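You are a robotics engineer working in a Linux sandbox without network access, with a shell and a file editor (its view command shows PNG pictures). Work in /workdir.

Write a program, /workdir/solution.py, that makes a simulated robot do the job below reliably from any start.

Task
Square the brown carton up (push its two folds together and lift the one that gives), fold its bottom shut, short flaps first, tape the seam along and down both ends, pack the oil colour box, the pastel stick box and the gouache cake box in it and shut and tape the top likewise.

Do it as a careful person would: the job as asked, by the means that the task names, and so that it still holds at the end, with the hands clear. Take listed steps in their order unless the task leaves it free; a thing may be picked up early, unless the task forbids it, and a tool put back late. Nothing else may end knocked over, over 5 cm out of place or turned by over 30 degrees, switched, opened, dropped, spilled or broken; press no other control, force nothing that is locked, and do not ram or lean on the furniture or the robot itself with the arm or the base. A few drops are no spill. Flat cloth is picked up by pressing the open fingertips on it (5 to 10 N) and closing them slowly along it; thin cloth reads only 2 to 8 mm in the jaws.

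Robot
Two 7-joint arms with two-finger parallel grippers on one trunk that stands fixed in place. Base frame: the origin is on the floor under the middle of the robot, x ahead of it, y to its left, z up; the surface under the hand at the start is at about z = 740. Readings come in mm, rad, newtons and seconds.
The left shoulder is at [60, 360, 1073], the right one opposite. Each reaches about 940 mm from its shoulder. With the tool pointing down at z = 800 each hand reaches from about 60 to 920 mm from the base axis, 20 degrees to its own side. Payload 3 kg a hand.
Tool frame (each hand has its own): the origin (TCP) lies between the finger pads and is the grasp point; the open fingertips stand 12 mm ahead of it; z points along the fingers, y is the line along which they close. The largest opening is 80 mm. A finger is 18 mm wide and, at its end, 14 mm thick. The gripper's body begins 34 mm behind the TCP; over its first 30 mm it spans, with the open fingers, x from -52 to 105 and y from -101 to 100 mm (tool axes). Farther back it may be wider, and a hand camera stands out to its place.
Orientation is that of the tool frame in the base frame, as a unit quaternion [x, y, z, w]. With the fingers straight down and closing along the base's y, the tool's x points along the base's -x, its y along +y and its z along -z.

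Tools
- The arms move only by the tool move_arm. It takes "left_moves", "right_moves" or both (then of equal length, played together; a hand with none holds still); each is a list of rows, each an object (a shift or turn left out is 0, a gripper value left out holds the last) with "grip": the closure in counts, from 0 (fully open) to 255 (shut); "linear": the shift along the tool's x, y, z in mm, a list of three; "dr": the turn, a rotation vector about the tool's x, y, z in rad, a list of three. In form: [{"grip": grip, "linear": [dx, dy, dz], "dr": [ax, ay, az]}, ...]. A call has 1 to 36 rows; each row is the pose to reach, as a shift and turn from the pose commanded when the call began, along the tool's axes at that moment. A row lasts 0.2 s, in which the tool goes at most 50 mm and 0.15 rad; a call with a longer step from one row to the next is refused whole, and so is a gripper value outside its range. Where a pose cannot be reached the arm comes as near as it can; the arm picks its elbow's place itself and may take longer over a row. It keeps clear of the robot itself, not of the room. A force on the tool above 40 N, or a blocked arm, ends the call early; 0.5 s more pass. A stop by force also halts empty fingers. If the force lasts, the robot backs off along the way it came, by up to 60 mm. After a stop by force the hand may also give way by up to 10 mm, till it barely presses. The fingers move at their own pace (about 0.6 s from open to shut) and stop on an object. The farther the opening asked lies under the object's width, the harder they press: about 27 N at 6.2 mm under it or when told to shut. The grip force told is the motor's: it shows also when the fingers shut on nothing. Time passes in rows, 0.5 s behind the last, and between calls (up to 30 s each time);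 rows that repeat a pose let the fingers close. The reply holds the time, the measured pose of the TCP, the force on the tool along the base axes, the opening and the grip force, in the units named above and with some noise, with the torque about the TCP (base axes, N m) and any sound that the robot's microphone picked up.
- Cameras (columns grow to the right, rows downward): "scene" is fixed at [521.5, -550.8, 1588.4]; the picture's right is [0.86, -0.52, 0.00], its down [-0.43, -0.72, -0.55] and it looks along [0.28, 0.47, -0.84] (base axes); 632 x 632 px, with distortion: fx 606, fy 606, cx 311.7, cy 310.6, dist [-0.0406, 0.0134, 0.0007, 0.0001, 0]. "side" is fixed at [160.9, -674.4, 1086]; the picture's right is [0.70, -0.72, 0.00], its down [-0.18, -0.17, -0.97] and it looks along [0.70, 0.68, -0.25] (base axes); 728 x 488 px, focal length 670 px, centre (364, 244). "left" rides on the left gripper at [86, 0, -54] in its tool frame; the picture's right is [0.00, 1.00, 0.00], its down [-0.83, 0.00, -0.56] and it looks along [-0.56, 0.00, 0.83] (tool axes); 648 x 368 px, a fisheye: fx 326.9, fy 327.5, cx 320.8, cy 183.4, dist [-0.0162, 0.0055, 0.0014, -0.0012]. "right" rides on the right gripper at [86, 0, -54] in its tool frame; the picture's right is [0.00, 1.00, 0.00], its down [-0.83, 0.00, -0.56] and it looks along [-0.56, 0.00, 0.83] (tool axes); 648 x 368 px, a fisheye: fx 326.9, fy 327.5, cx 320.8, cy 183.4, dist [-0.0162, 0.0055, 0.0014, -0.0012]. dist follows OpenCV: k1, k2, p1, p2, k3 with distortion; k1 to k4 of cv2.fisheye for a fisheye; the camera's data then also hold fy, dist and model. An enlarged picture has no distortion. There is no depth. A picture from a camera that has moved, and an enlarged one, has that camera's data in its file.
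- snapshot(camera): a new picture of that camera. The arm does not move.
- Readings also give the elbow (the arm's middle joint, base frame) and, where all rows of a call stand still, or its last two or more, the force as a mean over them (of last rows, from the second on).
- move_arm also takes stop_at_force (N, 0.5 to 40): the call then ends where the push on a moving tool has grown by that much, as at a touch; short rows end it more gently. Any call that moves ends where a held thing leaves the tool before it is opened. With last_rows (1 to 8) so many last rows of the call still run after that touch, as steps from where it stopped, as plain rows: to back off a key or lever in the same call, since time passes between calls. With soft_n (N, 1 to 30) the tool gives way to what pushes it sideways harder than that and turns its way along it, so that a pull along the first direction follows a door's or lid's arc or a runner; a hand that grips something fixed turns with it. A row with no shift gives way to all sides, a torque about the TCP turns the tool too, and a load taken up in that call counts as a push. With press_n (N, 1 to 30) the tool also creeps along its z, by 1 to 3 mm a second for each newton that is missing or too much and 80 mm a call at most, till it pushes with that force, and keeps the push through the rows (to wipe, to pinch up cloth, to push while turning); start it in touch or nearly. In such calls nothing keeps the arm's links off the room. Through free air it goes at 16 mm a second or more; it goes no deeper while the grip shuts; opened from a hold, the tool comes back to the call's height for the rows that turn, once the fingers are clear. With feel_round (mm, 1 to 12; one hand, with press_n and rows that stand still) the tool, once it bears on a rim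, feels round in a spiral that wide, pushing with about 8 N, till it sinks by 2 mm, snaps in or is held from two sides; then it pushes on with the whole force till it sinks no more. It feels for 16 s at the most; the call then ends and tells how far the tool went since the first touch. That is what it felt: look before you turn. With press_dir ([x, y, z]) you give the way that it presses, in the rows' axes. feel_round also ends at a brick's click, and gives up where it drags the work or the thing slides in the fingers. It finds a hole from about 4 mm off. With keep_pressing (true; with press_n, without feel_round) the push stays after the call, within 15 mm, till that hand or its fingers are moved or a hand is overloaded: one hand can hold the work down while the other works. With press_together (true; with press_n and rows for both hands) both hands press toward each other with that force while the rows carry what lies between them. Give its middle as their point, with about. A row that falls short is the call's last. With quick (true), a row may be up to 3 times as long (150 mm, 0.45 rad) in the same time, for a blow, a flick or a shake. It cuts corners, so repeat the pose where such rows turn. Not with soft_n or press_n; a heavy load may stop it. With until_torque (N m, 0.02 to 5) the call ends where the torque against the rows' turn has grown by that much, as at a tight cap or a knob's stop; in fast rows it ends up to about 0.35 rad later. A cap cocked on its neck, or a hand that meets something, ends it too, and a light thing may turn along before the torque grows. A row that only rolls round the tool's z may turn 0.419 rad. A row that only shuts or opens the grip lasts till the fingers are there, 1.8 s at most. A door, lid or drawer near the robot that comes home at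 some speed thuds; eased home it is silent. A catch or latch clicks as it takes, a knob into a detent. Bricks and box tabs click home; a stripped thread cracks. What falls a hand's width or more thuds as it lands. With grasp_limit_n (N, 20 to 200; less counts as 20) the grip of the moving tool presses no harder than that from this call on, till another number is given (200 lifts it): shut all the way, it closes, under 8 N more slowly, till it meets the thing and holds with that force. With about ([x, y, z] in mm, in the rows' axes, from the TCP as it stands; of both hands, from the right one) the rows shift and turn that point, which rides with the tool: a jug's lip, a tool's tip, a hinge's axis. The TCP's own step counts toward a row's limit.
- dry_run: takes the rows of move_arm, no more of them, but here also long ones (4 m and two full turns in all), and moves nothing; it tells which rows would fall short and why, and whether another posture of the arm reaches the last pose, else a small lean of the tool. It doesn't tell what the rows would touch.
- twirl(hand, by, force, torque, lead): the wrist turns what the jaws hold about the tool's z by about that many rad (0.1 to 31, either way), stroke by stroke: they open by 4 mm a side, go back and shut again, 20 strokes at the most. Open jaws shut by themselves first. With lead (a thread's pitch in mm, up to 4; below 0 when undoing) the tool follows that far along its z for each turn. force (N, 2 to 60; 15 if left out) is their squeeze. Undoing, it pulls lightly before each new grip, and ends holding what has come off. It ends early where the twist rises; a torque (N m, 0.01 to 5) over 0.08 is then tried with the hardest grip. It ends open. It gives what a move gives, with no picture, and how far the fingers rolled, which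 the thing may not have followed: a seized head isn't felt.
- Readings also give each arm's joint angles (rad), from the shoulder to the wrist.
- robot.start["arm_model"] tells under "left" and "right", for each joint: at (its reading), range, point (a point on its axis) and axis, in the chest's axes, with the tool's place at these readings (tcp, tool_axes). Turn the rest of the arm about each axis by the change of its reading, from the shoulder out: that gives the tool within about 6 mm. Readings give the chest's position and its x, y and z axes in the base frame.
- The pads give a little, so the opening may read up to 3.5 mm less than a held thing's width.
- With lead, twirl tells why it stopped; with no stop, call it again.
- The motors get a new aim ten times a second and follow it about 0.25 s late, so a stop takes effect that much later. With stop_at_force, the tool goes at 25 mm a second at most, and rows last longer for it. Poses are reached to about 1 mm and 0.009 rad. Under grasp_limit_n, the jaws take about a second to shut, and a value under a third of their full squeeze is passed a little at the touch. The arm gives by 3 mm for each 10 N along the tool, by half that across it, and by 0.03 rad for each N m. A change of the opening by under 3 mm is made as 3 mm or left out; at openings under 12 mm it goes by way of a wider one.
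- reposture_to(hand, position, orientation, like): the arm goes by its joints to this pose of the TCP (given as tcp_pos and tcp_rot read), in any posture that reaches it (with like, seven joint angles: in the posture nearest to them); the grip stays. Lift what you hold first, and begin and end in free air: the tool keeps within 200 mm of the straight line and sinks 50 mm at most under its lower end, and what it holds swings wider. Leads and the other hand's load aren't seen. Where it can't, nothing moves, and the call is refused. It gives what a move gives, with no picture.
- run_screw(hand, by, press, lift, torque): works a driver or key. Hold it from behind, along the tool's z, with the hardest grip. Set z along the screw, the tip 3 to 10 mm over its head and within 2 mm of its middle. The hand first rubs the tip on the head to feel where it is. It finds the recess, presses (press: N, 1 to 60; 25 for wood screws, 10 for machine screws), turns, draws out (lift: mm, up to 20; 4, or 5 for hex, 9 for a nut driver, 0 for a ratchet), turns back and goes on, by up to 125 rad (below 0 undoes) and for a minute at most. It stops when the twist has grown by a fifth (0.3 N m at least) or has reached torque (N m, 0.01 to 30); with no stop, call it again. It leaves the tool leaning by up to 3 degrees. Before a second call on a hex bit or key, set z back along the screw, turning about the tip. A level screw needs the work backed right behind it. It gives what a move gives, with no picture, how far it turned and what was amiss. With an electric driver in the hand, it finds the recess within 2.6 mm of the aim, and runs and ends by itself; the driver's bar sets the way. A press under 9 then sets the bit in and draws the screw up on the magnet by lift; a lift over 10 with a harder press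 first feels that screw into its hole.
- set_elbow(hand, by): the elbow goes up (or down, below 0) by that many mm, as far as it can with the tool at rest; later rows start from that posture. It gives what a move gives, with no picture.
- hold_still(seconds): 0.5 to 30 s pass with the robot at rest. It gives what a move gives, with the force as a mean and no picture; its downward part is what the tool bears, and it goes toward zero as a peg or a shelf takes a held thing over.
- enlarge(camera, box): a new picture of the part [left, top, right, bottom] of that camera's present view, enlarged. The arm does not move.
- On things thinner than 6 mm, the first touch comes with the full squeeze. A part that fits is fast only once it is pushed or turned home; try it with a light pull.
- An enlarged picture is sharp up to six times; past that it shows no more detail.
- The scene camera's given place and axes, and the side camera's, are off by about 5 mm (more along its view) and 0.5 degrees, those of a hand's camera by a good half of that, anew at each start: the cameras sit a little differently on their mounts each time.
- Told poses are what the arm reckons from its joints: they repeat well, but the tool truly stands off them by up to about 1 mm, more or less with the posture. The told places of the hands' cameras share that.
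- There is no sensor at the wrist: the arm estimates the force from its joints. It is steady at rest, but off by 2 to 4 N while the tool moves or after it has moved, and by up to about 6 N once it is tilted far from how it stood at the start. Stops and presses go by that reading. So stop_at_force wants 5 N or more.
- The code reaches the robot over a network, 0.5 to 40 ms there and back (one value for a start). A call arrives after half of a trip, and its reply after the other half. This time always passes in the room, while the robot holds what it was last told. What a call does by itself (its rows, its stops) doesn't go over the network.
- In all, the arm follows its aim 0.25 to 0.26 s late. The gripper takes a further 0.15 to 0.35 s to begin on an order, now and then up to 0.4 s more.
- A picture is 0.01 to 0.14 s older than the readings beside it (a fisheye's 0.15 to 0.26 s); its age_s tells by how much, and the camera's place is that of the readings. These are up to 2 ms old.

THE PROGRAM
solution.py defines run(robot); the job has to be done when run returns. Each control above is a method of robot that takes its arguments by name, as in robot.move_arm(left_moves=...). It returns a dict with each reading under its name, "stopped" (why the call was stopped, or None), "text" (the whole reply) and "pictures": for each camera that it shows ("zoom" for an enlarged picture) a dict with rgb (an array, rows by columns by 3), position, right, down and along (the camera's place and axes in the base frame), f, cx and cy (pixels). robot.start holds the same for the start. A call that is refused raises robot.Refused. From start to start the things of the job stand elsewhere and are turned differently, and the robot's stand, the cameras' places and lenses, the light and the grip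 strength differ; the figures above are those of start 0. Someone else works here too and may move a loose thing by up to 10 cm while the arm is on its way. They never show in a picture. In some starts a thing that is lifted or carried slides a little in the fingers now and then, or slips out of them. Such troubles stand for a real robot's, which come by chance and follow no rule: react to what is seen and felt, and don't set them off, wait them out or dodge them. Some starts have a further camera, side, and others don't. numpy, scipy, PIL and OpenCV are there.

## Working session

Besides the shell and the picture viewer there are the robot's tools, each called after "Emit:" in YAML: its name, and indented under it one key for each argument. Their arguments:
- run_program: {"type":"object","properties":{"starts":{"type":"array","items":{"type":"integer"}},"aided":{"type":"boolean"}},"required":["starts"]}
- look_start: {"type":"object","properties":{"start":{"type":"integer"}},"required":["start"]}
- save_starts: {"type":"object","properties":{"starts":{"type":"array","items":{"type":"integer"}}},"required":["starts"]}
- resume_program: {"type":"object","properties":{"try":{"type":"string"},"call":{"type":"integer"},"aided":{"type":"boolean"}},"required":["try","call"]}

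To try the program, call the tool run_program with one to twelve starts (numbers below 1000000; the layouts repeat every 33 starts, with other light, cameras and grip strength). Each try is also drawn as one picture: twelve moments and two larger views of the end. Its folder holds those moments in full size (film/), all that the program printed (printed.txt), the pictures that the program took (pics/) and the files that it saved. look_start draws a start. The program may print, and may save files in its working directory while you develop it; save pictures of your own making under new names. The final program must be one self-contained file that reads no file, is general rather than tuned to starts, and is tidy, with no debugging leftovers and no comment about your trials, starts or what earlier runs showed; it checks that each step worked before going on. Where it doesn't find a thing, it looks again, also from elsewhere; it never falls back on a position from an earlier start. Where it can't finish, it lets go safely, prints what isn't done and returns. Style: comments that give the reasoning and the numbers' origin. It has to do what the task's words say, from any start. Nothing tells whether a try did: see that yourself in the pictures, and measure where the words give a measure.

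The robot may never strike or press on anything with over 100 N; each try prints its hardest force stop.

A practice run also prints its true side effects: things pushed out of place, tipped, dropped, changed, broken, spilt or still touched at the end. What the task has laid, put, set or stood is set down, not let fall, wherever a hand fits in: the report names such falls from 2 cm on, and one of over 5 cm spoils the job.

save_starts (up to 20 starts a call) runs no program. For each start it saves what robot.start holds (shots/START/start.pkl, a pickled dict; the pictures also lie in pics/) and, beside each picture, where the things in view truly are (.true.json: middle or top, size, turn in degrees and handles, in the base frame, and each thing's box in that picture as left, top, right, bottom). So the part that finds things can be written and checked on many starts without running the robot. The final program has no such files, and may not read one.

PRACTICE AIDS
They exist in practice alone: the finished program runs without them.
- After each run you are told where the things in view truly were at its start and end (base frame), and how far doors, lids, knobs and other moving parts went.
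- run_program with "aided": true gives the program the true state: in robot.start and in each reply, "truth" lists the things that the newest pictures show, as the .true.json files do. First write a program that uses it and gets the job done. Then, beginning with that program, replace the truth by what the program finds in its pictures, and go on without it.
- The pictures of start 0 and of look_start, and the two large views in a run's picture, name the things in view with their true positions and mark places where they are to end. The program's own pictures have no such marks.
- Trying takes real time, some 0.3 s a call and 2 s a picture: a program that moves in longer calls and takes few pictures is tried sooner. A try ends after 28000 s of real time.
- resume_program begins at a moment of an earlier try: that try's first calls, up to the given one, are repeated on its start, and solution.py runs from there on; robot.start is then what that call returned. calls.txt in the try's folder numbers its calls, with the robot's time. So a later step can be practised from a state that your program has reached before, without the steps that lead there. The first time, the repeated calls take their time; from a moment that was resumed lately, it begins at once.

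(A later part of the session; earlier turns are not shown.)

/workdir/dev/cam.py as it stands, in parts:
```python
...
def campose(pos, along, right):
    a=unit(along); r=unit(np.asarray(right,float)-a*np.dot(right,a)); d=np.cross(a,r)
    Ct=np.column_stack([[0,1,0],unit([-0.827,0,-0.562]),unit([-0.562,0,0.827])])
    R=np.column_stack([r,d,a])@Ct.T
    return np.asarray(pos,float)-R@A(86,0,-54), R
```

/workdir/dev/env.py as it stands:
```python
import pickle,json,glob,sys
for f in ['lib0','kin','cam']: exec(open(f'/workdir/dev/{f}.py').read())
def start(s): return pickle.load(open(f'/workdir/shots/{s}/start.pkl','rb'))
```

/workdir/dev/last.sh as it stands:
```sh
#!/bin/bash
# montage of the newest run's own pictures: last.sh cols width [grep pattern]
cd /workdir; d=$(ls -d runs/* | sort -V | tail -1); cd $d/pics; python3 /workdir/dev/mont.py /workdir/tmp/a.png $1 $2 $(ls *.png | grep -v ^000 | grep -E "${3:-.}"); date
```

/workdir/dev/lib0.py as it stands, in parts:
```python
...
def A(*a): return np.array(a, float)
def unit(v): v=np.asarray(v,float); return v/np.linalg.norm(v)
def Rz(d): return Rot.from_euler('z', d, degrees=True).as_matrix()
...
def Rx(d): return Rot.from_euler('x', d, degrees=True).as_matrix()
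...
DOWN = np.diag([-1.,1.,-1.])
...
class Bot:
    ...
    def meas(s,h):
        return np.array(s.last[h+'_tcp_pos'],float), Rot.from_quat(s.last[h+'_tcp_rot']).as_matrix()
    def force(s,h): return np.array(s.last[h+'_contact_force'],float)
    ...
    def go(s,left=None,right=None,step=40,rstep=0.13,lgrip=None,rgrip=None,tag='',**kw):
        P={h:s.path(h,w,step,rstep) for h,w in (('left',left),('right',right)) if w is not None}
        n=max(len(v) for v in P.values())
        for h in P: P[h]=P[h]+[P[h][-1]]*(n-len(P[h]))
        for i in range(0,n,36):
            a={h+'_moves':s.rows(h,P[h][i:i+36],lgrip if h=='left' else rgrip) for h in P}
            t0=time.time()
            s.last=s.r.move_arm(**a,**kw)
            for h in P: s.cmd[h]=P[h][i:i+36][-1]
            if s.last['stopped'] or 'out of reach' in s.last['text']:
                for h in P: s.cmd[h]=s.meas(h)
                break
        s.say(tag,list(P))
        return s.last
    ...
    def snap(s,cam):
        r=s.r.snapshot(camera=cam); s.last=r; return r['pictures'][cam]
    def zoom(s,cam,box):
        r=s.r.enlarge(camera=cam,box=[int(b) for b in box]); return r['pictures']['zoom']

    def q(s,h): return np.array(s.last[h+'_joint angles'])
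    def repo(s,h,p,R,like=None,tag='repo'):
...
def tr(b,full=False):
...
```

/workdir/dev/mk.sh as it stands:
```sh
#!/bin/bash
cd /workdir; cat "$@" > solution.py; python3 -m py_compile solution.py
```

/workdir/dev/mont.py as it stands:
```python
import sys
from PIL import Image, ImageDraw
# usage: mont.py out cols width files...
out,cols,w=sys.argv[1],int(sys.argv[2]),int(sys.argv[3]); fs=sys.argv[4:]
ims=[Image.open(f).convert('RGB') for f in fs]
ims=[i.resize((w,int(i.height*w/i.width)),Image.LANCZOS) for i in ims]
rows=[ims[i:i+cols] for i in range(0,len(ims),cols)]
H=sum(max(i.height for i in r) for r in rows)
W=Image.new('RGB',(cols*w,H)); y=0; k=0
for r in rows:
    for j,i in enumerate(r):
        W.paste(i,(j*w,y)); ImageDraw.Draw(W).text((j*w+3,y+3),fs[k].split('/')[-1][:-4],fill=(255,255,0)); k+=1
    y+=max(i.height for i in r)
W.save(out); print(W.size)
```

Emit:
run_program:
  starts: [13]
  aided: true

```text
start 13: the program ran to its end; ended at 30 s after 22 calls; force stops 1, the hardest at 43 N; side effects: none; picture: runs/007_start13/film.png
truly, at the start (base frame, mm): brown carton middle [675.0, -185.0, 742.0], turned -90.0 degrees; oil colour box middle [585.0, 78.0, 755.0], turned -75.0 degrees; brown carton inside top [633.0, -185.0, 818.0], turned -90.0 degrees; pastel stick box middle [746.0, 119.0, 753.0], turned 114.0 degrees; gouache cake box middle [807.0, 5.0, 751.0], turned -169.0 degrees; brown carton back bottom flap middle [589.0, -335.0, 751.0], turned to 0.0 degrees (shut 90.0, open 0.0); brown carton front bottom flap middle [589.0, -185.0, 742.0], turned to 0.0 degrees (shut 90.0, open 0.0); brown carton right bottom flap middle [593.0, -370.0, 744.0], turned to -0.0 degrees (shut 90.0, open 0.0);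 brown carton left bottom flap middle [593.0, -150.0, 748.0], turned to 0.0 degrees (shut 90.0, open 0.0); brown carton back wall middle [675.0, -335.0, 751.0], turned to 178.0 degrees (shut 90.0, open 0.0); brown carton right wall middle [675.0, -370.0, 744.0], turned to 2.0 degrees (shut 90.0, open 0.0); brown carton left wall middle [675.0, -150.0, 748.0], turned to 2.0 degrees (shut 90.0, open 0.0); brown carton back top flap middle [761.0, -335.0, 751.0], turned to 0.0 degrees (shut 90.0, open 0.0)
truly, at the end (base frame, mm): brown carton middle [678.0, -139.0, 742.0], turned -91.0 degrees; oil colour box middle [585.0, 78.0, 755.0], turned -75.0 degrees; brown carton inside top [636.0, -138.0, 819.0], turned -91.0 degrees; pastel stick box middle [746.0, 119.0, 753.0], turned 114.0 degrees; gouache cake box middle [807.0, 5.0, 751.0], turned -169.0 degrees; brown carton left wall middle [679.0, -104.0, 748.0], turned to 2.0 degrees (shut 90.0, open 0.0); brown carton left top flap middle [761.0, -105.0, 748.0], turned to 0.2 degrees (shut 90.0, open 0.0); brown carton left bottom flap middle [596.0, -103.0, 748.0], turned to 0.2 degrees (shut 90.0, open 0.0); brown carton front top flap middle [765.0, -140.0, 742.0], turned to -0.0 degrees (shut 90.0, open 0.0); brown carton front bottom flap middle [592.0, -138.0, 742.0], turned to 0.0 degrees (shut 90.0, open 0.0); brown carton right wall middle [676.0, -324.0, 744.0], turned to 2.0 degrees (shut 90.0, open 0.0); brown carton back wall middle [677.0, -289.0, 751.0], turned to 178.0 degrees (shut 90.0, open 0.0); brown carton right bottom flap middle [594.0, -323.0, 744.0], turned to 0.0 degrees (shut 90.0, open 0.0); brown carton right top flap middle [759.0, -325.0, 744.0], turned to 0.0 degrees (shut 90.0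, open 0.0); brown carton back bottom flap middle [591.0, -288.0, 751.0], turned to 0.4 degrees (shut 90.0, open 0.0); brown carton back top flap middle [763.0, -290.0, 751.0], turned to 0.4 degrees (shut 90.0, open 0.0)
truly, parts that move: brown carton back bottom flap turns from 90 (shut) to 0 (open) degrees: 0 at the start, 0 to 0.4 on the way, 0.4 at the end; brown carton front bottom flap turns from 90 (shut) to 0 (open) degrees: 0 at the start, 0 to 0 on the way, 0 at the end; brown carton right bottom flap turns from 90 (shut) to 0 (open) degrees: -0 at the start, -0 to -0 on the way, 0 at the end; brown carton left bottom flap turns from 90 (shut) to 0 (open) degrees: 0 at the start, 0 to 0.2 on the way, 0.2 at the end; brown carton back wall turns from 90 (shut) to 0 (open) degrees: 178 at the start, 178 to 178 on the way, 178 at the end; brown carton right wall turns from 90 (shut) to 0 (open) degrees: 2 at the start, 2 to 2 on the way, 2 at the end; brown carton left wall turns from 90 (shut) to 0 (open) degrees: 2 at the start, 2 to 2 on the way, 2 at the end; brown carton back top flap turns from 90 (shut) to 0 (open) degrees: 0 at the start, 0 to 0.4 on the way, 0.4 at the end
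0.9 -4.7  0.3] a0.3 F[ 0.1 -7.1 -0.8] o33.1
   T: C[676.0, -173.0, 742.0] y-90.0 t0 bbf=0 fbf=0 ftf=0 lbf=0 ltf=0 rbf=-0 rtf=-0 rw=2 G[704.0, -566.0, 769.0] y10.0 t0 
[11.8] arc4 | l p[676.6 -60.  759.1] e[1.6 3.  2.1] a0.3 F[0.7 8.2 2.5] o33.1 | r p[ 674.1 -441.4  759.8] e[-0.9 -4.2  0.1] a0.3 F[ 1.3 -8.  -0.6] o33.3
   T: C[676.0, -173.0, 743.0] y-90.0 t1 bbf=0 fbf=0 ftf=0 lbf=0 ltf=0 rbf=-0 rtf=-0 rw=2 G[704.0, -566.0, 769.0] y10.0 t0 
[12.5] arc6 | l p[676.6 -59.9 759.2] e[1.6 3.1 2.2] a0.3 F[0.8 8.4 3.3] o33.1 | r p[ 674.3 -441.1  765.2] e[-0.7 -4.3  0.3] a0.3 F[ 1.6 -6.9 -1.6] o33.3
   T: C[676.0, -173.0, 744.0] y-90.0 t1 bbf=0 fbf=0 ftf=0 lbf=0 ltf=0 rbf=-0 rtf=-0 rw=2 G[704.0, -566.0, 769.0] y10.0 t0 
[13.5] arc10 | l p[676.5 -59.5 759.3] e[1.5 3.5 2.3] a0.3 F[0.7 8.8 3.4] o33.1 | r p[ 674.8 -440.3  775.4] e[-0.2 -5.   0.1] a0.3 F[ 2.5 -7.5 -0.7] o33.3
   T: C[676.0, -172.0, 747.0] y-90.0 t3 bbf=0 fbf=0 ftf=0 lbf=0 ltf=0 rbf=-0 rtf=-0 rw=2 G[704.0, -566.0, 769.0] y10.0 t0 
[15.0] arc20 | l p[676.9 -57.7 759.7] e[1.9 5.3 2.7] a0.3 F[ 0.5 12.1  3. ] o33.3 | r p[ 674.3 -435.6  801.1] e[-0.7 -7.1  0.5] a0.5 F[  0.6 -12.7  -0.9] o33.3
   T: C[676.0, -170.0, 755.0] y-90.0 t7 bbf=0 fbf=0 ftf=0 lbf=0 ltf=0 rbf=-0 rtf=-0 rw=2 G[704.0, -566.0, 769.0] y10.0 t0 
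[16.5] arc30 | l p[678.4 -55.4 760.6] e[3.4 7.6 3.6] a0.5 F[-0.9 15.3  6.6] o33.1 | r p[ 675.5 -427.5  826.8] e[  0.5 -10.    2.5] a0.7 F[  0.8 -17.6   2.4] o33.3
   T: C[677.0, -165.0, 763.0] y-90.0 t11 bbf=0 btf=0 fbf=0 ftf=0 lbf=0 ltf=0 rbf=-0 rtf=-0 rw=2 
[19.8] arc60 | l p[680.8 -50.2 765. ] e[0. 0. 0.] a0.0 F[-0.3 -1.4 -0.5] o33.1 | r p[ 676.3 -393.6  878.1] e[0. 0. 0.] a0.0 F[ 1.   2.2 -2.5] o33.1 STOP in row 14 (right hand): the force on the tool passed its limit at 4 // stops so far: 1, the hardest at 43 N
   T: C[678.0, -139.0, 742.0] y-91.0 t0 bbf=0 btf=0 fbf=0 ftf=-0 lbf=0 ltf=0 rbf=0 rtf=0 rw=2 
[23.3] arc90 | l p[681.7 -50.3 765.6] e[ 0.9 -0.1  0.6] a0.3 F[ 0.4 -0.4 -1.4] o33.1 | r p[ 675.2 -288.6  900.4] e[ 0.2 -1.   1.1] a0.4 F[-0.5  1.6 -0.3] o33.1 // stops so far: 1, the hardest at 43 N
   T: C[678.0, -139.0, 742.0] y-91.0 t0 bbf=0 btf=0 fbf=0 ftf=-0 lbf=0 ltf=0 rbf=0 rtf=0 rw=2 
[26.5]  | r p[ 674.6 -388.8  900.4] e[-0.4 -1.2  1.1] a0.4 F[0.5 1.8 0.6] o33.1 // stops so far: 1, the hardest at 43 N
   T: C[678.0, -139.0, 742.0] y-91.0 t0 bbf=0 btf=0 fbf=0 ftf=-0 lbf=0 ltf=0 rbf=0 rtf=0 rw=2 
   T: C[678.0, -139.0, 742.0] y-91.0 t0 bbf=0 btf=0 fbf=0 ftf=-0 lbf=0 ltf=0 rbf=0 rtf=0 rw=2
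```

```bash
cd /workdir; cat >> dev/lib0.py <<'E'
def truth(b):
    t=b.last.get('truth',[]); t=t if isinstance(t,list) else t['things']
    return {x['name']:x for x in t}
def fs(b,tag=''):
    T=truth(b); c=T.get('brown carton',{}); w=T.get('brown carton right wall',{})
    print(f"  {tag} Lp{b.meas('left')[0]} F{b.force('left')} Rp{b.meas('right')[0]} F{b.force('right')} C{c.get('centre')} t{c.get('tilt')} rw{w.get('now')}", b.last['stopped'] or '')
E
sed -i "s/        s.say(tag,list(P))/        if tag is not None: s.say(tag,list(P))/" dev/lib0.py
cat > dev/e1.py <<'E'
def run(robot):
    b=Bot(robot)
    b.go(left=[(A(500,0,900),DOWN),campose((520,-75,790),(155,0,-45),(0,1,0))],right=[(A(600,-480,950),DOWN)])
    b.zoom('left',[290,160,354,208])
    b.go(left=[(A(600,0,900),DOWN)])
    b.snap('side')
    for tl,trr,which in [(0,0,'right'),(0,0,'left'),(10,10,'right'),(10,-10,'right')]:
        c=truth(b)['brown carton']['centre']
        X=c[0]; yl=c[1]+110; yr=c[1]-260
        RL=Rx(-tl)@Rz(-90)@DOWN; RR=Rx(trr)@Rz(90)@DOWN
        print('variant',tl,trr,which)
        zl=753.5+tl*0.13; zr=753.5+abs(trr)*0.13
        b.go(left=[(A(X,yl+18,800),RL)],right=[(A(X,yr-18,800),RR)],lgrip=150,rgrip=150,tag=None)
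        b.go(left=[(A(X,yl+18,zl),RL)],right=[(A(X,yr-18,zr),RR)],step=15,tag=None)
        for d in (4,-4,-11):
            b.go(left=[(A(X,yl+d,zl),RL)],right=[(A(X,yr-d,zr),RR)],step=3,tag=None); fs(b,f'd{d}')
            if truth(b)['brown carton right wall']['now']>4: break
        for k in range(3):
            b.go(**{which:[(b.cmd[which][0]+A(0,0,7),None)]},step=3,tag=None); fs(b,'lift')
        if tl==0 and which=='right': b.zoom('right',[224,168,424,368]); b.snap('side')
        if truth(b)['brown carton right wall']['now']>4: break
        b.go(**{which:[(b.cmd[which][0]-A(0,0,21),None)]},step=5,tag=None)
        b.go(left=[(A(X,yl+18,zl),RL),(A(X,yl+18,800),RL)],right=[(A(X,yr-18,zr),RR),(A(X,yr-18,800),RR)],step=10,tag=None)
    b.snap('side')
E
dev/mk.sh dev/lib0.py dev/kin.py dev/cam.py dev/e1.py
```

```text
(no output)
```

Emit:
run_program:
  starts: [13]
  aided: true

```text
start 13: the program ran to its end; ended at 30 s after 25 calls; force stops 1, the hardest at 42 N; side effects: cp carton is still touched; cp carton right is still touched; cp carton back is still touched; cp carton left is still touched; picture: runs/008_start13/film.png
truly, at the start (base frame, mm): brown carton middle [675.0, -185.0, 742.0], turned -90.0 degrees; oil colour box middle [585.0, 78.0, 755.0], turned -75.0 degrees; brown carton inside top [633.0, -185.0, 818.0], turned -90.0 degrees; pastel stick box middle [746.0, 119.0, 753.0], turned 114.0 degrees; gouache cake box middle [807.0, 5.0, 751.0], turned -169.0 degrees; brown carton back bottom flap middle [589.0, -335.0, 751.0], turned to 0.0 degrees (shut 90.0, open 0.0); brown carton front bottom flap middle [589.0, -185.0, 742.0], turned to 0.0 degrees (shut 90.0, open 0.0); brown carton right bottom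 flap middle [593.0, -370.0, 744.0], turned to -0.0 degrees (shut 90.0, open 0.0); brown carton left bottom flap middle [593.0, -150.0, 748.0], turned to 0.0 degrees (shut 90.0, open 0.0); brown carton back wall middle [675.0, -335.0, 751.0], turned to 178.0 degrees (shut 90.0, open 0.0); brown carton right wall middle [675.0, -370.0, 744.0], turned to 2.0 degrees (shut 90.0, open 0.0); brown carton left wall middle [675.0, -150.0, 748.0], turned to 2.0 degrees (shut 90.0, open 0.0); brown carton back top flap middle [761.0, -335.0, 751.0], turned to 0.0 degrees (shut 90.0, open 0.0)
truly, at the end (base frame, mm): brown carton middle [676.0, -196.0, 750.0], turned -91.0 degrees; oil colour box middle [585.0, 78.0, 755.0], turned -75.0 degrees; brown carton inside top [634.0, -202.0, 827.0], turned -91.0 degrees; pastel stick box middle [746.0, 119.0, 753.0], turned 114.0 degrees; gouache cake box middle [807.0, 5.0, 751.0], turned -169.0 degrees; brown carton left wall middle [677.0, -161.0, 766.0], turned to 6.9 degrees (shut 90.0, open 0.0); brown carton right wall middle [675.0, -381.0, 745.0], turned to 6.9 degrees (shut 90.0, open 0.0); red tape gun middle [704.0, -566.0, 769.0], turned 10.0 degrees; brown carton left top flap middle [759.0, -162.0, 766.0], turned to 0.0 degrees (shut 90.0, open 0.0); brown carton right top flap middle [757.0, -382.0, 745.0], turned to 0.0 degrees (shut 90.0, open 0.0); brown carton back wall middle [675.0, -346.0, 760.0], turned to 173.1 degrees (shut 90.0, open 0.0); brown carton right bottom flap middle [592.0, -380.0, 745.0], turned to 0.0 degrees (shut 90.0, open 0.0); brown carton left bottom flap middle [594.0, -161.0, 766.0], turned to 0.0 degrees (shut 90.0, open 0.0); brown carton front top flap middle [763.0, -197.0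, 750.0], turned to 0.0 degrees (shut 90.0, open 0.0); brown carton back top flap middle [761.0, -347.0, 760.0], turned to 0.1 degrees (shut 90.0, open 0.0); brown carton back bottom flap middle [589.0, -345.0, 760.0], turned to 0.1 degrees (shut 90.0, open 0.0)
truly, parts that move: brown carton back bottom flap turns from 90 (shut) to 0 (open) degrees: 0 at the start, 0 to 0.1 on the way, 0.1 at the end; brown carton front bottom flap turns from 90 (shut) to 0 (open) degrees: 0 at the start, 0 to 0 on the way, 0 at the end; brown carton right bottom flap turns from 90 (shut) to 0 (open) degrees: -0 at the start, -0.1 to -0 on the way, 0 at the end; brown carton left bottom flap turns from 90 (shut) to 0 (open) degrees: 0 at the start, 0 to 0 on the way, 0 at the end; brown carton back wall turns from 90 (shut) to 0 (open) degrees: 178 at the start, 173.1 to 178 on the way, 173.1 at the end; brown carton right wall turns from 90 (shut) to 0 (open) degrees: 2 at the start, 2 to 6.9 on the way, 6.9 at the end; brown carton left wall turns from 90 (shut) to 0 (open) degrees: 2 at the start, 2 to 6.9 on the way, 6.9 at the end; brown carton back top flap turns from 90 (shut) to 0 (open) degrees: 0 at the start, 0 to 0.1 on the way, 0.1 at the end
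[3.4]  | l p[620.6 -75.1 804. ] e[-0.1 -0.1  0.8] a0.1 F[0.6 1.5 1. ] o80.0 | r p[ 599.8 -479.6  949.8] e[-0.2  0.4 -0.2] a0.0 F[0.6 1.8 0. ] o80.0
[5.2]  | l p[600.   -0.9 900.3] e[ 0.  -0.9  0.3] a0.4 F[1.2 0.1 0. ] o80.0
variant 0 0 right
  d4 Lp[676.7 -66.7 753.5] F[ 0.8 10.9  1.4] Rp[ 674.4 -454.4  753.5] F[ 0.3 -7.6 -0.5] C[676.0, -186.0, 742.0] t0 rw2.0 
  d-4 Lp[678.7 -67.4 753.6] F[-1.1 25.3  4. ] Rp[ 674.6 -454.7  754. ] F[  0.6 -23.7   0.2] C[677.0, -186.0, 742.0] t0 rw2.2 
  d-11 Lp[680.7 -67.3 754.2] F[-0.9  3.4  1. ] Rp[ 673.7 -454.9  754.6] F[ 0.2 -1.   0.1] C[678.0, -186.0, 742.0] t0 rw2.0 stopped in row 3 (left hand): the force on the tool passed its limit at 42 N (the readings are from after the stop); the commanded pose is now the measured one
  lift Lp[680.8 -67.4 754. ] F[0.2 1.8 0.2] Rp[ 673.7 -455.   761.9] F[ 0.6 -0.5 -1.9] C[678.0, -187.0, 744.0] t1 rw2.0 
  lift Lp[680.4 -67.7 753.2] F[ 1.  -0.6 -0.8] Rp[ 673.7 -455.1  769. ] F[-1.3  0.8 -1.7] C[678.0, -187.0, 742.0] t0 rw2.0 
  lift Lp[680.8 -67.5 753.5] F[ 1.  -0.6 -0.8] Rp[ 673.9 -455.   775.5] F[-2.   1.5 -1.3] C[678.0, -187.0, 742.0] t0 rw2.0 
variant 0 0 left
  d4 Lp[677.7 -76.9 753.1] F[ 0.2 10.9  2.7] Rp[ 676.2 -464.5  754.3] F[ 0.7 -9.3 -0.4] C[677.0, -196.0, 742.0] t0 rw2.0 
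  d-4 Lp[680.8 -77.2 752.6] F[ 0.9 25.3  3.7] Rp[ 676.3 -464.5  754.9] F[  0.8 -23.5   0.2] C[677.0, -196.0, 742.0] t0 rw2.2 
  d-11 Lp[683.6 -77.6 752.4] F[ 0.  38.5  6.4] Rp[ 675.7 -464.8  755.8] F[ -0.7 -35.8   0.2] C[677.0, -196.0, 742.0] t0 rw2.5 
  lift Lp[682.5 -77.2 755. ] F[-0.1 38.8 -0.6] Rp[ 675.6 -464.5  755.5] F[ -0.4 -36.7   0.3] C[677.0, -196.0, 743.0] t0 rw2.8 
  lift Lp[682.4 -77.6 762.4] F[-1.  39.1 -1.6] Rp[ 675.5 -464.6  755.5] F[ -0.5 -36.6   0.3] C[677.0, -196.0, 746.0] t2 rw4.7 
  lift Lp[682.2 -77.8 770.4] F[-0.3 37.8  0.4] Rp[ 675.4 -464.4  755.4] F[ -0.8 -36.7   0.1] C[676.0, -196.0, 750.0] t5 rw6.9
```

```bash
cd /workdir; dev/last.sh 2 500 zoom
```

```text
(1000, 500)
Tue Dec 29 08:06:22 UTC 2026
```

View /workdir/tmp/a.png

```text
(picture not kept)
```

```bash
cd /workdir; tail -3 runs/008_start13/calls.txt; cat > dev/e1.py <<'E'
def run(robot):
    b=Bot(robot)
    X=677
    b.cmd['left']=(A(X,-97,774.5),Rz(-90)@DOWN); b.cmd['right']=(A(X,-445,753.5),Rz(90)@DOWN)
    b.snap('side')
    RL=b.cmd['left'][1]
    def pose(a,i):
        a=np.radians(a)
        return (A(X,-306+220*np.cos(a)+9-i,753.5+220*np.sin(a)),RL),(A(X,-465+i,753.5),None)
    for a,i in [(8,15),(12,10),(16,7),(20,5),(30,4),(40,3)]:
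        l,r=pose(a,i); b.go(left=[l],right=[r],step=5,tag=None); fs(b,f'a{a}')
    b.snap('side')
    # stationary hand away
    b.go(right=[(A(X,-490,760),None),(A(X,-500,900),None)],step=10,tag=None); fs(b,'right away')
    b.snap('side')
    for a in (50,60,70,80,90):
        l,r=pose(a,3); b.go(left=[l],step=8,tag=None); fs(b,f'a{a}')
    b.snap('side'); b.snap('scene')
E
dev/mk.sh dev/lib0.py dev/kin.py dev/cam.py dev/e1.py
```

```text
23 28.6 s move_arm
24 29.7 s move_arm
25 29.7 s snapshot
```

Emit:
resume_program:
  try: "008_start13"
  call: 24
  aided: true

```text
start 13: the program ran to its end; ended at 48 s after 17 calls; force stops 1, the hardest at 42 N; side effects: none; picture: runs/009_start13/film.png
truly, at the start (base frame, mm): brown carton middle [675.0, -185.0, 742.0], turned -90.0 degrees; oil colour box middle [585.0, 78.0, 755.0], turned -75.0 degrees; brown carton inside top [633.0, -185.0, 818.0], turned -90.0 degrees; pastel stick box middle [746.0, 119.0, 753.0], turned 114.0 degrees; gouache cake box middle [807.0, 5.0, 751.0], turned -169.0 degrees; brown carton back bottom flap middle [589.0, -335.0, 751.0], turned to 0.0 degrees (shut 90.0, open 0.0); brown carton front bottom flap middle [589.0, -185.0, 742.0], turned to 0.0 degrees (shut 90.0, open 0.0); brown carton right bottom flap middle [593.0, -370.0, 744.0], turned to -0.0 degrees (shut 90.0, open 0.0); brown carton left bottom flap middle [593.0, -150.0, 748.0], turned to 0.0 degrees (shut 90.0, open 0.0); brown carton back wall middle [675.0, -335.0, 751.0], turned to 178.0 degrees (shut 90.0, open 0.0); brown carton right wall middle [675.0, -370.0, 744.0], turned to 2.0 degrees (shut 90.0, open 0.0); brown carton left wall middle [675.0, -150.0, 748.0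], turned to 2.0 degrees (shut 90.0, open 0.0); brown carton back top flap middle [761.0, -335.0, 751.0], turned to 0.0 degrees (shut 90.0, open 0.0)
truly, at the end (base frame, mm): brown carton middle [672.0, -215.0, 742.0], turned -89.0 degrees; oil colour box middle [585.0, 78.0, 755.0], turned -75.0 degrees; brown carton inside top [630.0, -216.0, 819.0], turned -89.0 degrees; pastel stick box middle [746.0, 119.0, 753.0], turned 114.0 degrees; gouache cake box middle [807.0, 5.0, 751.0], turned -169.0 degrees; red tape gun middle [704.0, -570.0, 769.0], turned 9.0 degrees; brown carton left wall middle [672.0, -179.0, 759.0], turned to 10.1 degrees (shut 90.0, open 0.0); brown carton right wall middle [674.0, -399.0, 755.0], turned to 10.1 degrees (shut 90.0, open 0.0); brown carton left top flap middle [754.0, -178.0, 759.0], turned to 0.3 degrees (shut 90.0, open 0.0); brown carton back wall middle [674.0, -363.0, 772.0], turned to 169.9 degrees (shut 90.0, open 0.0); brown carton left bottom flap middle [589.0, -180.0, 759.0], turned to 0.4 degrees (shut 90.0, open 0.0); brown carton right top flap middle [757.0, -398.0, 755.0], turned to 0.7 degrees (shut 90.0, open 0.0); brown carton right bottom flap middle [592.0, -400.0, 755.0], turned to 0.6 degrees (shut 90.0, open 0.0); brown carton back top flap middle [760.0, -362.0, 772.0], turned to 0.0 degrees (shut 90.0, open 0.0); brown carton back bottom flap middle [588.0, -364.0, 772.0], turned to 0.1 degrees (shut 90.0, open 0.0); brown carton front top flap middle [759.0, -214.0, 742.0], turned to 0.1 degrees (shut 90.0, open 0.0)
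truly, parts that move: brown carton back bottom flap turns from 90 (shut) to 0 (open) degrees: 0 at the start, 0 to 0.1 on the way, 0.1 at the end; brown carton front bottom flap turns from 90 (shut) to 0 (open) degrees: 0 at the start, 0 to 0 on the way, -0 at the end; brown carton right bottom flap turns from 90 (shut) to 0 (open) degrees: -0 at the start, -0.1 to 0.6 on the way, 0.6 at the end; brown carton left bottom flap turns from 90 (shut) to 0 (open) degrees: 0 at the start, 0 to 0.4 on the way, 0.4 at the end; brown carton back wall turns from 90 (shut) to 0 (open) degrees: 178 at the start, 138.2 to 178 on the way, 169.9 at the end; brown carton right wall turns from 90 (shut) to 0 (open) degrees: 2 at the start, 2 to 41.8 on the way, 10.1 at the end; brown carton left wall turns from 90 (shut) to 0 (open) degrees: 2 at the start, 2 to 41.8 on the way, 10.1 at the end; brown carton back top flap turns from 90 (shut) to 0 (open) degrees: 0 at the start, 0 to 0.1 on the way, 0 at the end
  a8 Lp[681.  -78.8 781.4] F[ 1.4 28.9 -0.2] Rp[ 675.8 -464.6  754.4] F[  1.5 -29.8  -0.1] C[676.0, -197.0, 756.0] t7 rw9.4 
  a12 Lp[679.9 -81.2 797.4] F[-0.5 19.9 -0.4] Rp[ 675.8 -464.9  753.8] F[  0.1 -19.4  -0.4] C[675.0, -198.0, 764.0] t12 rw13.5 
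  a16 Lp[679.5 -84.4 812.8] F[ 1.2 14.7  1. ] Rp[ 675.9 -464.8  753.9] F[  0.  -14.5  -0.7] C[675.0, -199.0, 771.0] t15 rw17.3 
  a20 Lp[678.6 -89.  828.5] F[ 1.  11.6  1.7] Rp[ 676.  -464.9  753.6] F[ -0.2 -10.8  -1.5] C[674.0, -201.0, 779.0] t20 rw21.4 
  a30 Lp[ 678.6 -104.8  864.2] F[ 2.4 11.3  4.4] Rp[ 675.8 -465.3  753.4] F[ 0.4 -9.7 -1.5] C[674.0, -209.0, 796.0] t30 rw31.5 
  a40 Lp[ 678.7 -126.6  897.3] F[0.8 8.2 3.6] Rp[ 675.9 -464.9  752.7] F[-0.3 -6.3 -1.1] C[674.0, -219.0, 813.0] t40 rw41.8 
  right away Lp[ 676.7 -130.   894.4] F[ 2.6 -1.4 -0.6] Rp[ 676.3 -499.6  900. ] F[ 0.5  1.5 -0.9] C[672.0, -215.0, 742.0] t0 rw10.1 
  a50 Lp[ 677.1 -156.5  921.4] F[-1.3  0.9 -0.5] Rp[ 676.3 -499.4  899.9] F[ 0.3  1.3 -0.8] C[672.0, -215.0, 742.0] t0 rw10.1 
  a60 Lp[ 676.6 -158.2  924. ] F[-1.   1.8  0. ] Rp[ 676.3 -499.3  899.9] F[ 0.6  1.3 -0.3] C[672.0, -215.0, 742.0] t0 rw10.1 
  a70 Lp[ 675.2 -160.   923.8] F[ 0.1  0.9 -0.4] Rp[ 676.3 -499.5  899.8] F[ 1.   1.2 -1. ] C[672.0, -215.0, 742.0] t0 rw10.1 
  a80 Lp[ 674.4 -161.2  925. ] F[ 0.   0.7 -0.1] Rp[ 676.3 -499.4  899.9] F[ 0.9  1.3 -1. ] C[672.0, -215.0, 742.0] t0 rw10.1 
  a90 Lp[ 673.2 -162.2  925.5] F[ 1.   0.  -1.9] Rp[ 676.3 -499.5  899.8] F[ 1.1  1.2 -0.9] C[672.0, -215.0, 742.0] t0 rw10.1
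```

```bash
cd /workdir; dev/last.sh 3 500
```

```text
(1500, 835)
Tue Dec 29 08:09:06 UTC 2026
```

View /workdir/tmp/a.png

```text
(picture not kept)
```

```bash
cd /workdir
cat > dev/e1.py <<'E'
def run(robot):
    b=Bot(robot)
    b.snap('side')
    X=675; yb=-195
    def pose(a,c,i,bl=0,br=0):
        a=np.radians(a); c=np.radians(c)
        RL=Rx(-bl)@Rz(-90)@DOWN; RR=Rx(br)@Rz(90)@DOWN
        Lf=A(X,yb+220*np.cos(a),743.5+220*np.sin(a)); Rf=A(X,yb-150*np.cos(c),743.5+150*np.sin(c))
        u=unit(Lf-Rf)
        return dict(left=[(Lf+RL@A(9.5,0,-10)-u*i,RL)],right=[(Rf+RR@A(9.5,0,-5)+u*i,RR)])
    def sym(th):
        t=np.radians(th); d=np.sqrt(220**2+150**2+2*220*150*np.cos(t))
        a=np.degrees(np.arcsin(150*np.sin(t)/d)); return a,th-a
    P=pose(0,2,-10)
    b.go(left=[(P['left'][0][0]+A(0,0,60),P['left'][0][1])],right=[(P['right'][0][0]+A(0,0,60),P['right'][0][1])],lgrip=150,rgrip=150,tag=None)
    b.go(**P,step=15,tag=None)
    b.go(**pose(0,2,6),step=4,tag=None); fs(b,'i6')
    b.go(**pose(4,2,6),step=3,tag=None); fs(b,'lift')
    for i in (9,12,15,18):
        if truth(b)['brown carton right wall']['now']>4: break
        b.go(**pose(4,2,i),step=2,tag=None); fs(b,f'i{i}')
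    for th,i in [(15,8),(30,5),(45,4),(60,4),(75,4),(90,4)]:
        a,c=sym(th)
        b.go(**pose(a,c,i,max(0,c-28),max(0,a-28)),step=5,tag=None); fs(b,f'th{th}')
    b.snap('side')
    for th in (85,78,71,64,57,50,43):
        a,c=sym(th)
        b.go(**pose(a,c,1,max(0,c-28),max(0,a-28)),step=3,tag=None); fs(b,f'th{th}')
    b.snap('side')
    robot.hold_still(seconds=10); b.snap('side'); fs(b)
E
dev/mk.sh dev/lib0.py dev/kin.py dev/cam.py dev/e1.py
```

```text
(no output)
```

Emit:
run_program:
  starts: [23]
  aided: true

```text
start 23: the program crashed; ended at 37 s after 23 calls; force stops 0; side effects: cp carton right is still touched; cp carton left is still touched; picture: runs/010_start23/film.png
truly, at the start (base frame, mm): brown carton middle [675.0, -85.0, 742.0], turned -90.0 degrees; oil colour box middle [626.0, 223.0, 755.0], turned 42.0 degrees; brown carton inside top [633.0, -85.0, 818.0], turned -90.0 degrees; pastel stick box middle [867.0, 157.0, 753.0], turned 64.0 degrees; gouache cake box middle [730.0, 188.0, 751.0], turned -84.0 degrees; brown carton back bottom flap middle [589.0, -235.0, 751.0], turned to 0.0 degrees (shut 90.0, open 0.0); brown carton front bottom flap middle [589.0, -85.0, 742.0], turned to 0.0 degrees (shut 90.0, open 0.0); brown carton back wall middle [675.0, -235.0, 751.0], turned to 178.0 degrees (shut 90.0, open 0.0); brown carton right bottom flap middle [593.0, -270.0, 744.0], turned to -0.0 degrees (shut 90.0, open 0.0); brown carton left bottom flap middle [593.0, -50.0, 748.0], turned to 0.0 degrees (shut 90.0, open 0.0); brown carton right wall middle [675.0, -270.0, 744.0], turned to 2.0 degrees (shut 90.0, open 0.0); brown carton left wall middle [675.0, -50.0, 748.0], turned to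 2.0 degrees (shut 90.0, open 0.0); brown carton back top flap middle [761.0, -235.0, 751.0], turned to 0.0 degrees (shut 90.0, open 0.0); brown carton front top flap middle [761.0, -85.0, 742.0], turned to 0.0 degrees (shut 90.0, open 0.0); brown carton right top flap middle [757.0, -270.0, 744.0], turned to -0.0 degrees (shut 90.0, open 0.0); brown carton left top flap middle [757.0, -50.0, 748.0], turned to 0.0 degrees (shut 90.0, open 0.0)
truly, at the end (base frame, mm): brown carton middle [674.0, -91.0, 773.0], turned -90.0 degrees; oil colour box middle [626.0, 223.0, 755.0], turned 42.0 degrees; brown carton inside top [632.0, -113.0, 847.0], turned -90.0 degrees; pastel stick box middle [867.0, 157.0, 753.0], turned 64.0 degrees; gouache cake box middle [730.0, 188.0, 751.0], turned -84.0 degrees; brown carton left wall middle [674.0, -52.0, 843.0], turned to 44.3 degrees (shut 90.0, open 0.0); brown carton right wall middle [675.0, -264.0, 777.0], turned to 44.3 degrees (shut 90.0, open 0.0); brown carton left top flap middle [757.0, -51.0, 843.0], turned to 0.0 degrees (shut 90.0, open 0.0); brown carton left bottom flap middle [592.0, -52.0, 843.0], turned to 0.0 degrees (shut 90.0, open 0.0); brown carton right top flap middle [757.0, -264.0, 776.0], turned to -0.0 degrees (shut 90.0, open 0.0); brown carton right bottom flap middle [592.0, -264.0, 776.0], turned to -0.0 degrees (shut 90.0, open 0.0); brown carton back wall middle [675.0, -225.0, 847.0], turned to 135.7 degrees (shut 90.0, open 0.0); red tape gun middle [704.0, -466.0, 769.0], turned 10.0 degrees; brown carton back top flap middle [761.0, -224.0, 847.0], turned to 0.0 degrees (shut 90.0, open 0.0); brown carton back bottom flap middle [588.0, -225.0, 847.0], turned to 0.0 degrees (shut 90.0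, open 0.0); brown carton front top flap middle [761.0, -90.0, 773.0], turned to 0.0 degrees (shut 90.0, open 0.0)
truly, parts that move: brown carton back bottom flap turns from 90 (shut) to 0 (open) degrees: 0 at the start, 0 to 0 on the way, 0 at the end; brown carton front bottom flap turns from 90 (shut) to 0 (open) degrees: 0 at the start, 0 to 0 on the way, 0 at the end; brown carton back wall turns from 90 (shut) to 0 (open) degrees: 178 at the start, 86.1 to 178 on the way, 135.7 at the end; brown carton right bottom flap turns from 90 (shut) to 0 (open) degrees: -0 at the start, -0 to -0 on the way, -0 at the end; brown carton left bottom flap turns from 90 (shut) to 0 (open) degrees: 0 at the start, 0 to 0 on the way, 0 at the end; brown carton right wall turns from 90 (shut) to 0 (open) degrees: 2 at the start, 2 to 93.9 on the way, 44.3 at the end; brown carton left wall turns from 90 (shut) to 0 (open) degrees: 2 at the start, 2 to 93.9 on the way, 44.3 at the end; brown carton back top flap turns from 90 (shut) to 0 (open) degrees: 0 at the start, 0 to 0 on the way, 0 at the end
7 -13.9   0.7] C[676.0, -85.0, 749.0] t3 rw4.4 
  th15 Lp[676.3  32.9 775.2] F[-0.1 12.4 -0.3] Rp[ 675.2 -351.9  771.8] F[ -0.1 -10.9   0.2] C[676.0, -85.0, 752.0] t6 rw14.5 
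  th30 Lp[675.9  29.  798.9] F[ 1.2  9.3 -1.5] Rp[ 674.8 -347.5  794.7] F[ 0.4 -7.6  2.1] C[675.0, -87.0, 764.0] t12 rw29.7 
  th45 Lp[675.8  23.7 820.8] F[0.7 6.8 0.8] Rp[ 675.5 -338.4  817.8] F[-0.5 -8.5  2.6] C[675.0, -90.0, 775.0] t18 rw45.3 
  th60 Lp[675.8  17.1 841. ] F[0.8 6.4 2.4] Rp[ 675.6 -326.1  838.8] F[-0.2 -7.4  2.4] C[675.0, -94.0, 786.0] t24 rw60.9 
  th75 Lp[676.4   8.8 858.5] F[0.6 7.8 1.3] Rp[ 675.7 -308.6  858.3] F[ 0.  -6.7  4.1] C[676.0, -99.0, 795.0] t29 rw76.6 
  th90 Lp[675.4  -2.9 871.5] F[2.  4.8 0.7] Rp[ 675.4 -286.8  871.5] F[ 0.  -2.5 -0.1] C[675.0, -107.0, 803.0] t34 rw93.9 
  th85 Lp[675.2   2.3 867.6] F[2.1 3.2 1. ] Rp[ 675.2 -296.4  866. ] F[ 0.5 -0.2  1.1] C[675.0, -104.0, 801.0] t32 rw86.8 
  th78 Lp[675.4   7.  860.5] F[0.7 1.6 1.2] Rp[ 675.  -304.8  858.8] F[0.3 0.3 1.3] C[675.0, -101.0, 797.0] t30 rw80.0 
  th71 Lp[674.9  11.6 852.9] F[0.1 1.4 0.8] Rp[ 674.7 -313.5  851.3] F[-0.1  0.6  0.3] C[674.0, -99.0, 793.0] t27 rw72.6 
  th64 Lp[674.7  14.8 845.5] F[0.5 2.5 1.1] Rp[ 675.2 -321.1  842.5] F[0.2 1.1 2. ] C[674.0, -96.0, 788.0] t25 rw65.8 
  th57 Lp[675.1  18.1 837.2] F[0.6 3.2 1.4] Rp[ 675.1 -328.1  833.5] F[0.4 0.7 1.5] C[675.0, -94.0, 783.0] t22 rw58.6 
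  th50 Lp[675.1  21.5 827.8] F[0.4 3.9 2.4] Rp[ 675.1 -333.8  823.8] F[-0.7  1.1  1.1] C[674.0, -92.0, 778.0] t19 rw51.3 
  th43 Lp[675.1  24.  818.5] F[0.  3.3 1.4] Rp[ 674.9 -339.4  813.7] F[ 0.9 -0.3  1.2] C[674.0, -91.0, 773.0] t17 rw44.4 
Traceback (most recent call last):
  File "solution.py", line 193, in run
    robot.hold_still(seconds=10); b.snap('side'); fs(b)
                                                  ~~^^^
  File "solution.py", line 94, in fs
    print(f"  {tag} Lp{b.meas('left')[0]} F{b.force('left')} Rp{b.meas('right')[0]} F{b.force('right')} C{c.get('centre')} t{c.get('tilt')} rw{w.get('now')}", b.last['stopped'] or '')
                       ~~~~~~^^^^^^^^
  File "solution.py", line 25, in meas
    return np.array(s.last[h+'_tcp_pos'],float), Rot.from_quat(s.last[h+'_tcp_rot']).as_matrix()
                    ~~~~~~^^^^^^^^^^^^^^
KeyError: 'left_tcp_pos'
```

```bash
cd /workdir; head -5 runs/010_start23/printed.txt; tail -4 runs/010_start23/calls.txt; python3 - <<'E'
s=open('dev/lib0.py').read()
s=s.replace("r=s.r.snapshot(camera=cam); s.last=r; return r['pictures'][cam]","r=s.r.snapshot(camera=cam); s.last={**s.last,**r}; return r['pictures'][cam]")
s=s.replace("    def q(s,h):","    def wait(s,t): s.last=s.r.hold_still(seconds=t)\n    def q(s,h):")
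open('dev/lib0.py','w').write(s)
E
cat > dev/e1.py <<'E'
def run(robot):
    b=Bot(robot)
    b.snap('side')
    X=675; yb=-197
    def pose(a,c,i,bl=0,br=0):
        a=np.radians(a); c=np.radians(c)
        RL=Rx(-bl)@Rz(-90)@DOWN; RR=Rx(br)@Rz(90)@DOWN
        Lf=A(X,yb+220*np.cos(a),743.5+220*np.sin(a)); Rf=A(X,yb-150*np.cos(c),743.5+150*np.sin(c))
        u=unit(Lf-Rf)
        return dict(left=[(Lf+RL@A(9.5,0,-10)-u*i,RL)],right=[(Rf+RR@A(9.5,0,-5)+u*i,RR)])
    def sym(th):
        t=np.radians(th); d=np.sqrt(220**2+150**2+2*220*150*np.cos(t))
        a=np.degrees(np.arcsin(150*np.sin(t)/d)); return a,th-a
    yb=-195
    P=pose(*sym(43),1); b.cmd={h:P[h][0] for h in P}
    yb=-196
    for a,c in [(10,33),(2,41),(0,38),(0,34),(0,30),(0,26),(0,22),(0,18)]:
        b.go(**pose(a,c,0),step=3,tag=None); fs(b,f'{a} {c}')
    b.go(left=[(b.cmd['left'][0]+A(0,20,0),None),(b.cmd['left'][0]+A(0,20,150),None)],right=[(b.cmd['right'][0]+A(0,-20,0),None),(b.cmd['right'][0]+A(0,-20,150),None)],tag=None); fs(b)
    b.wait(10); fs(b)
    # flap law: push the back bottom flap down (it overhangs)
    b.snap('side')
E
dev/mk.sh dev/lib0.py dev/kin.py dev/cam.py dev/e1.py
```

```text
  i6 Lp[676.5  33.7 753.7] F[1.7 9.2 2.5] Rp[ 675.3 -353.6  754. ] F[ 0.3 -8.2  0.8] C[676.0, -85.0, 742.0] t0 rw2.0 
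  lift Lp[676.1  33.4 767.4] F[1.2 9.2 0.1] Rp[ 675.3 -353.7  753.6] F[ 0.2 -8.5  0.1] C[676.0, -85.0, 751.0] t2 rw2.0 
  i9 Lp[676.6  33.4 767.1] F[-0.2 14.9  0.5] Rp[ 674.8 -353.5  753.9] F[  0.7 -13.9   0.7] C[676.0, -85.0, 749.0] t3 rw4.4 
  th15 Lp[676.3  32.9 775.2] F[-0.1 12.4 -0.3] Rp[ 675.2 -351.9  771.8] F[ -0.1 -10.9   0.2] C[676.0, -85.0, 752.0] t6 rw14.5 
  th30 Lp[675.9  29.  798.9] F[ 1.2  9.3 -1.5] Rp[ 674.8 -347.5  794.7] F[ 0.4 -7.6  2.1] C[675.0, -87.0, 764.0] t12 rw29.7 
20 26.6 s move_arm
21 26.6 s snapshot
22 37.1 s hold_still
23 37.1 s snapshot
```

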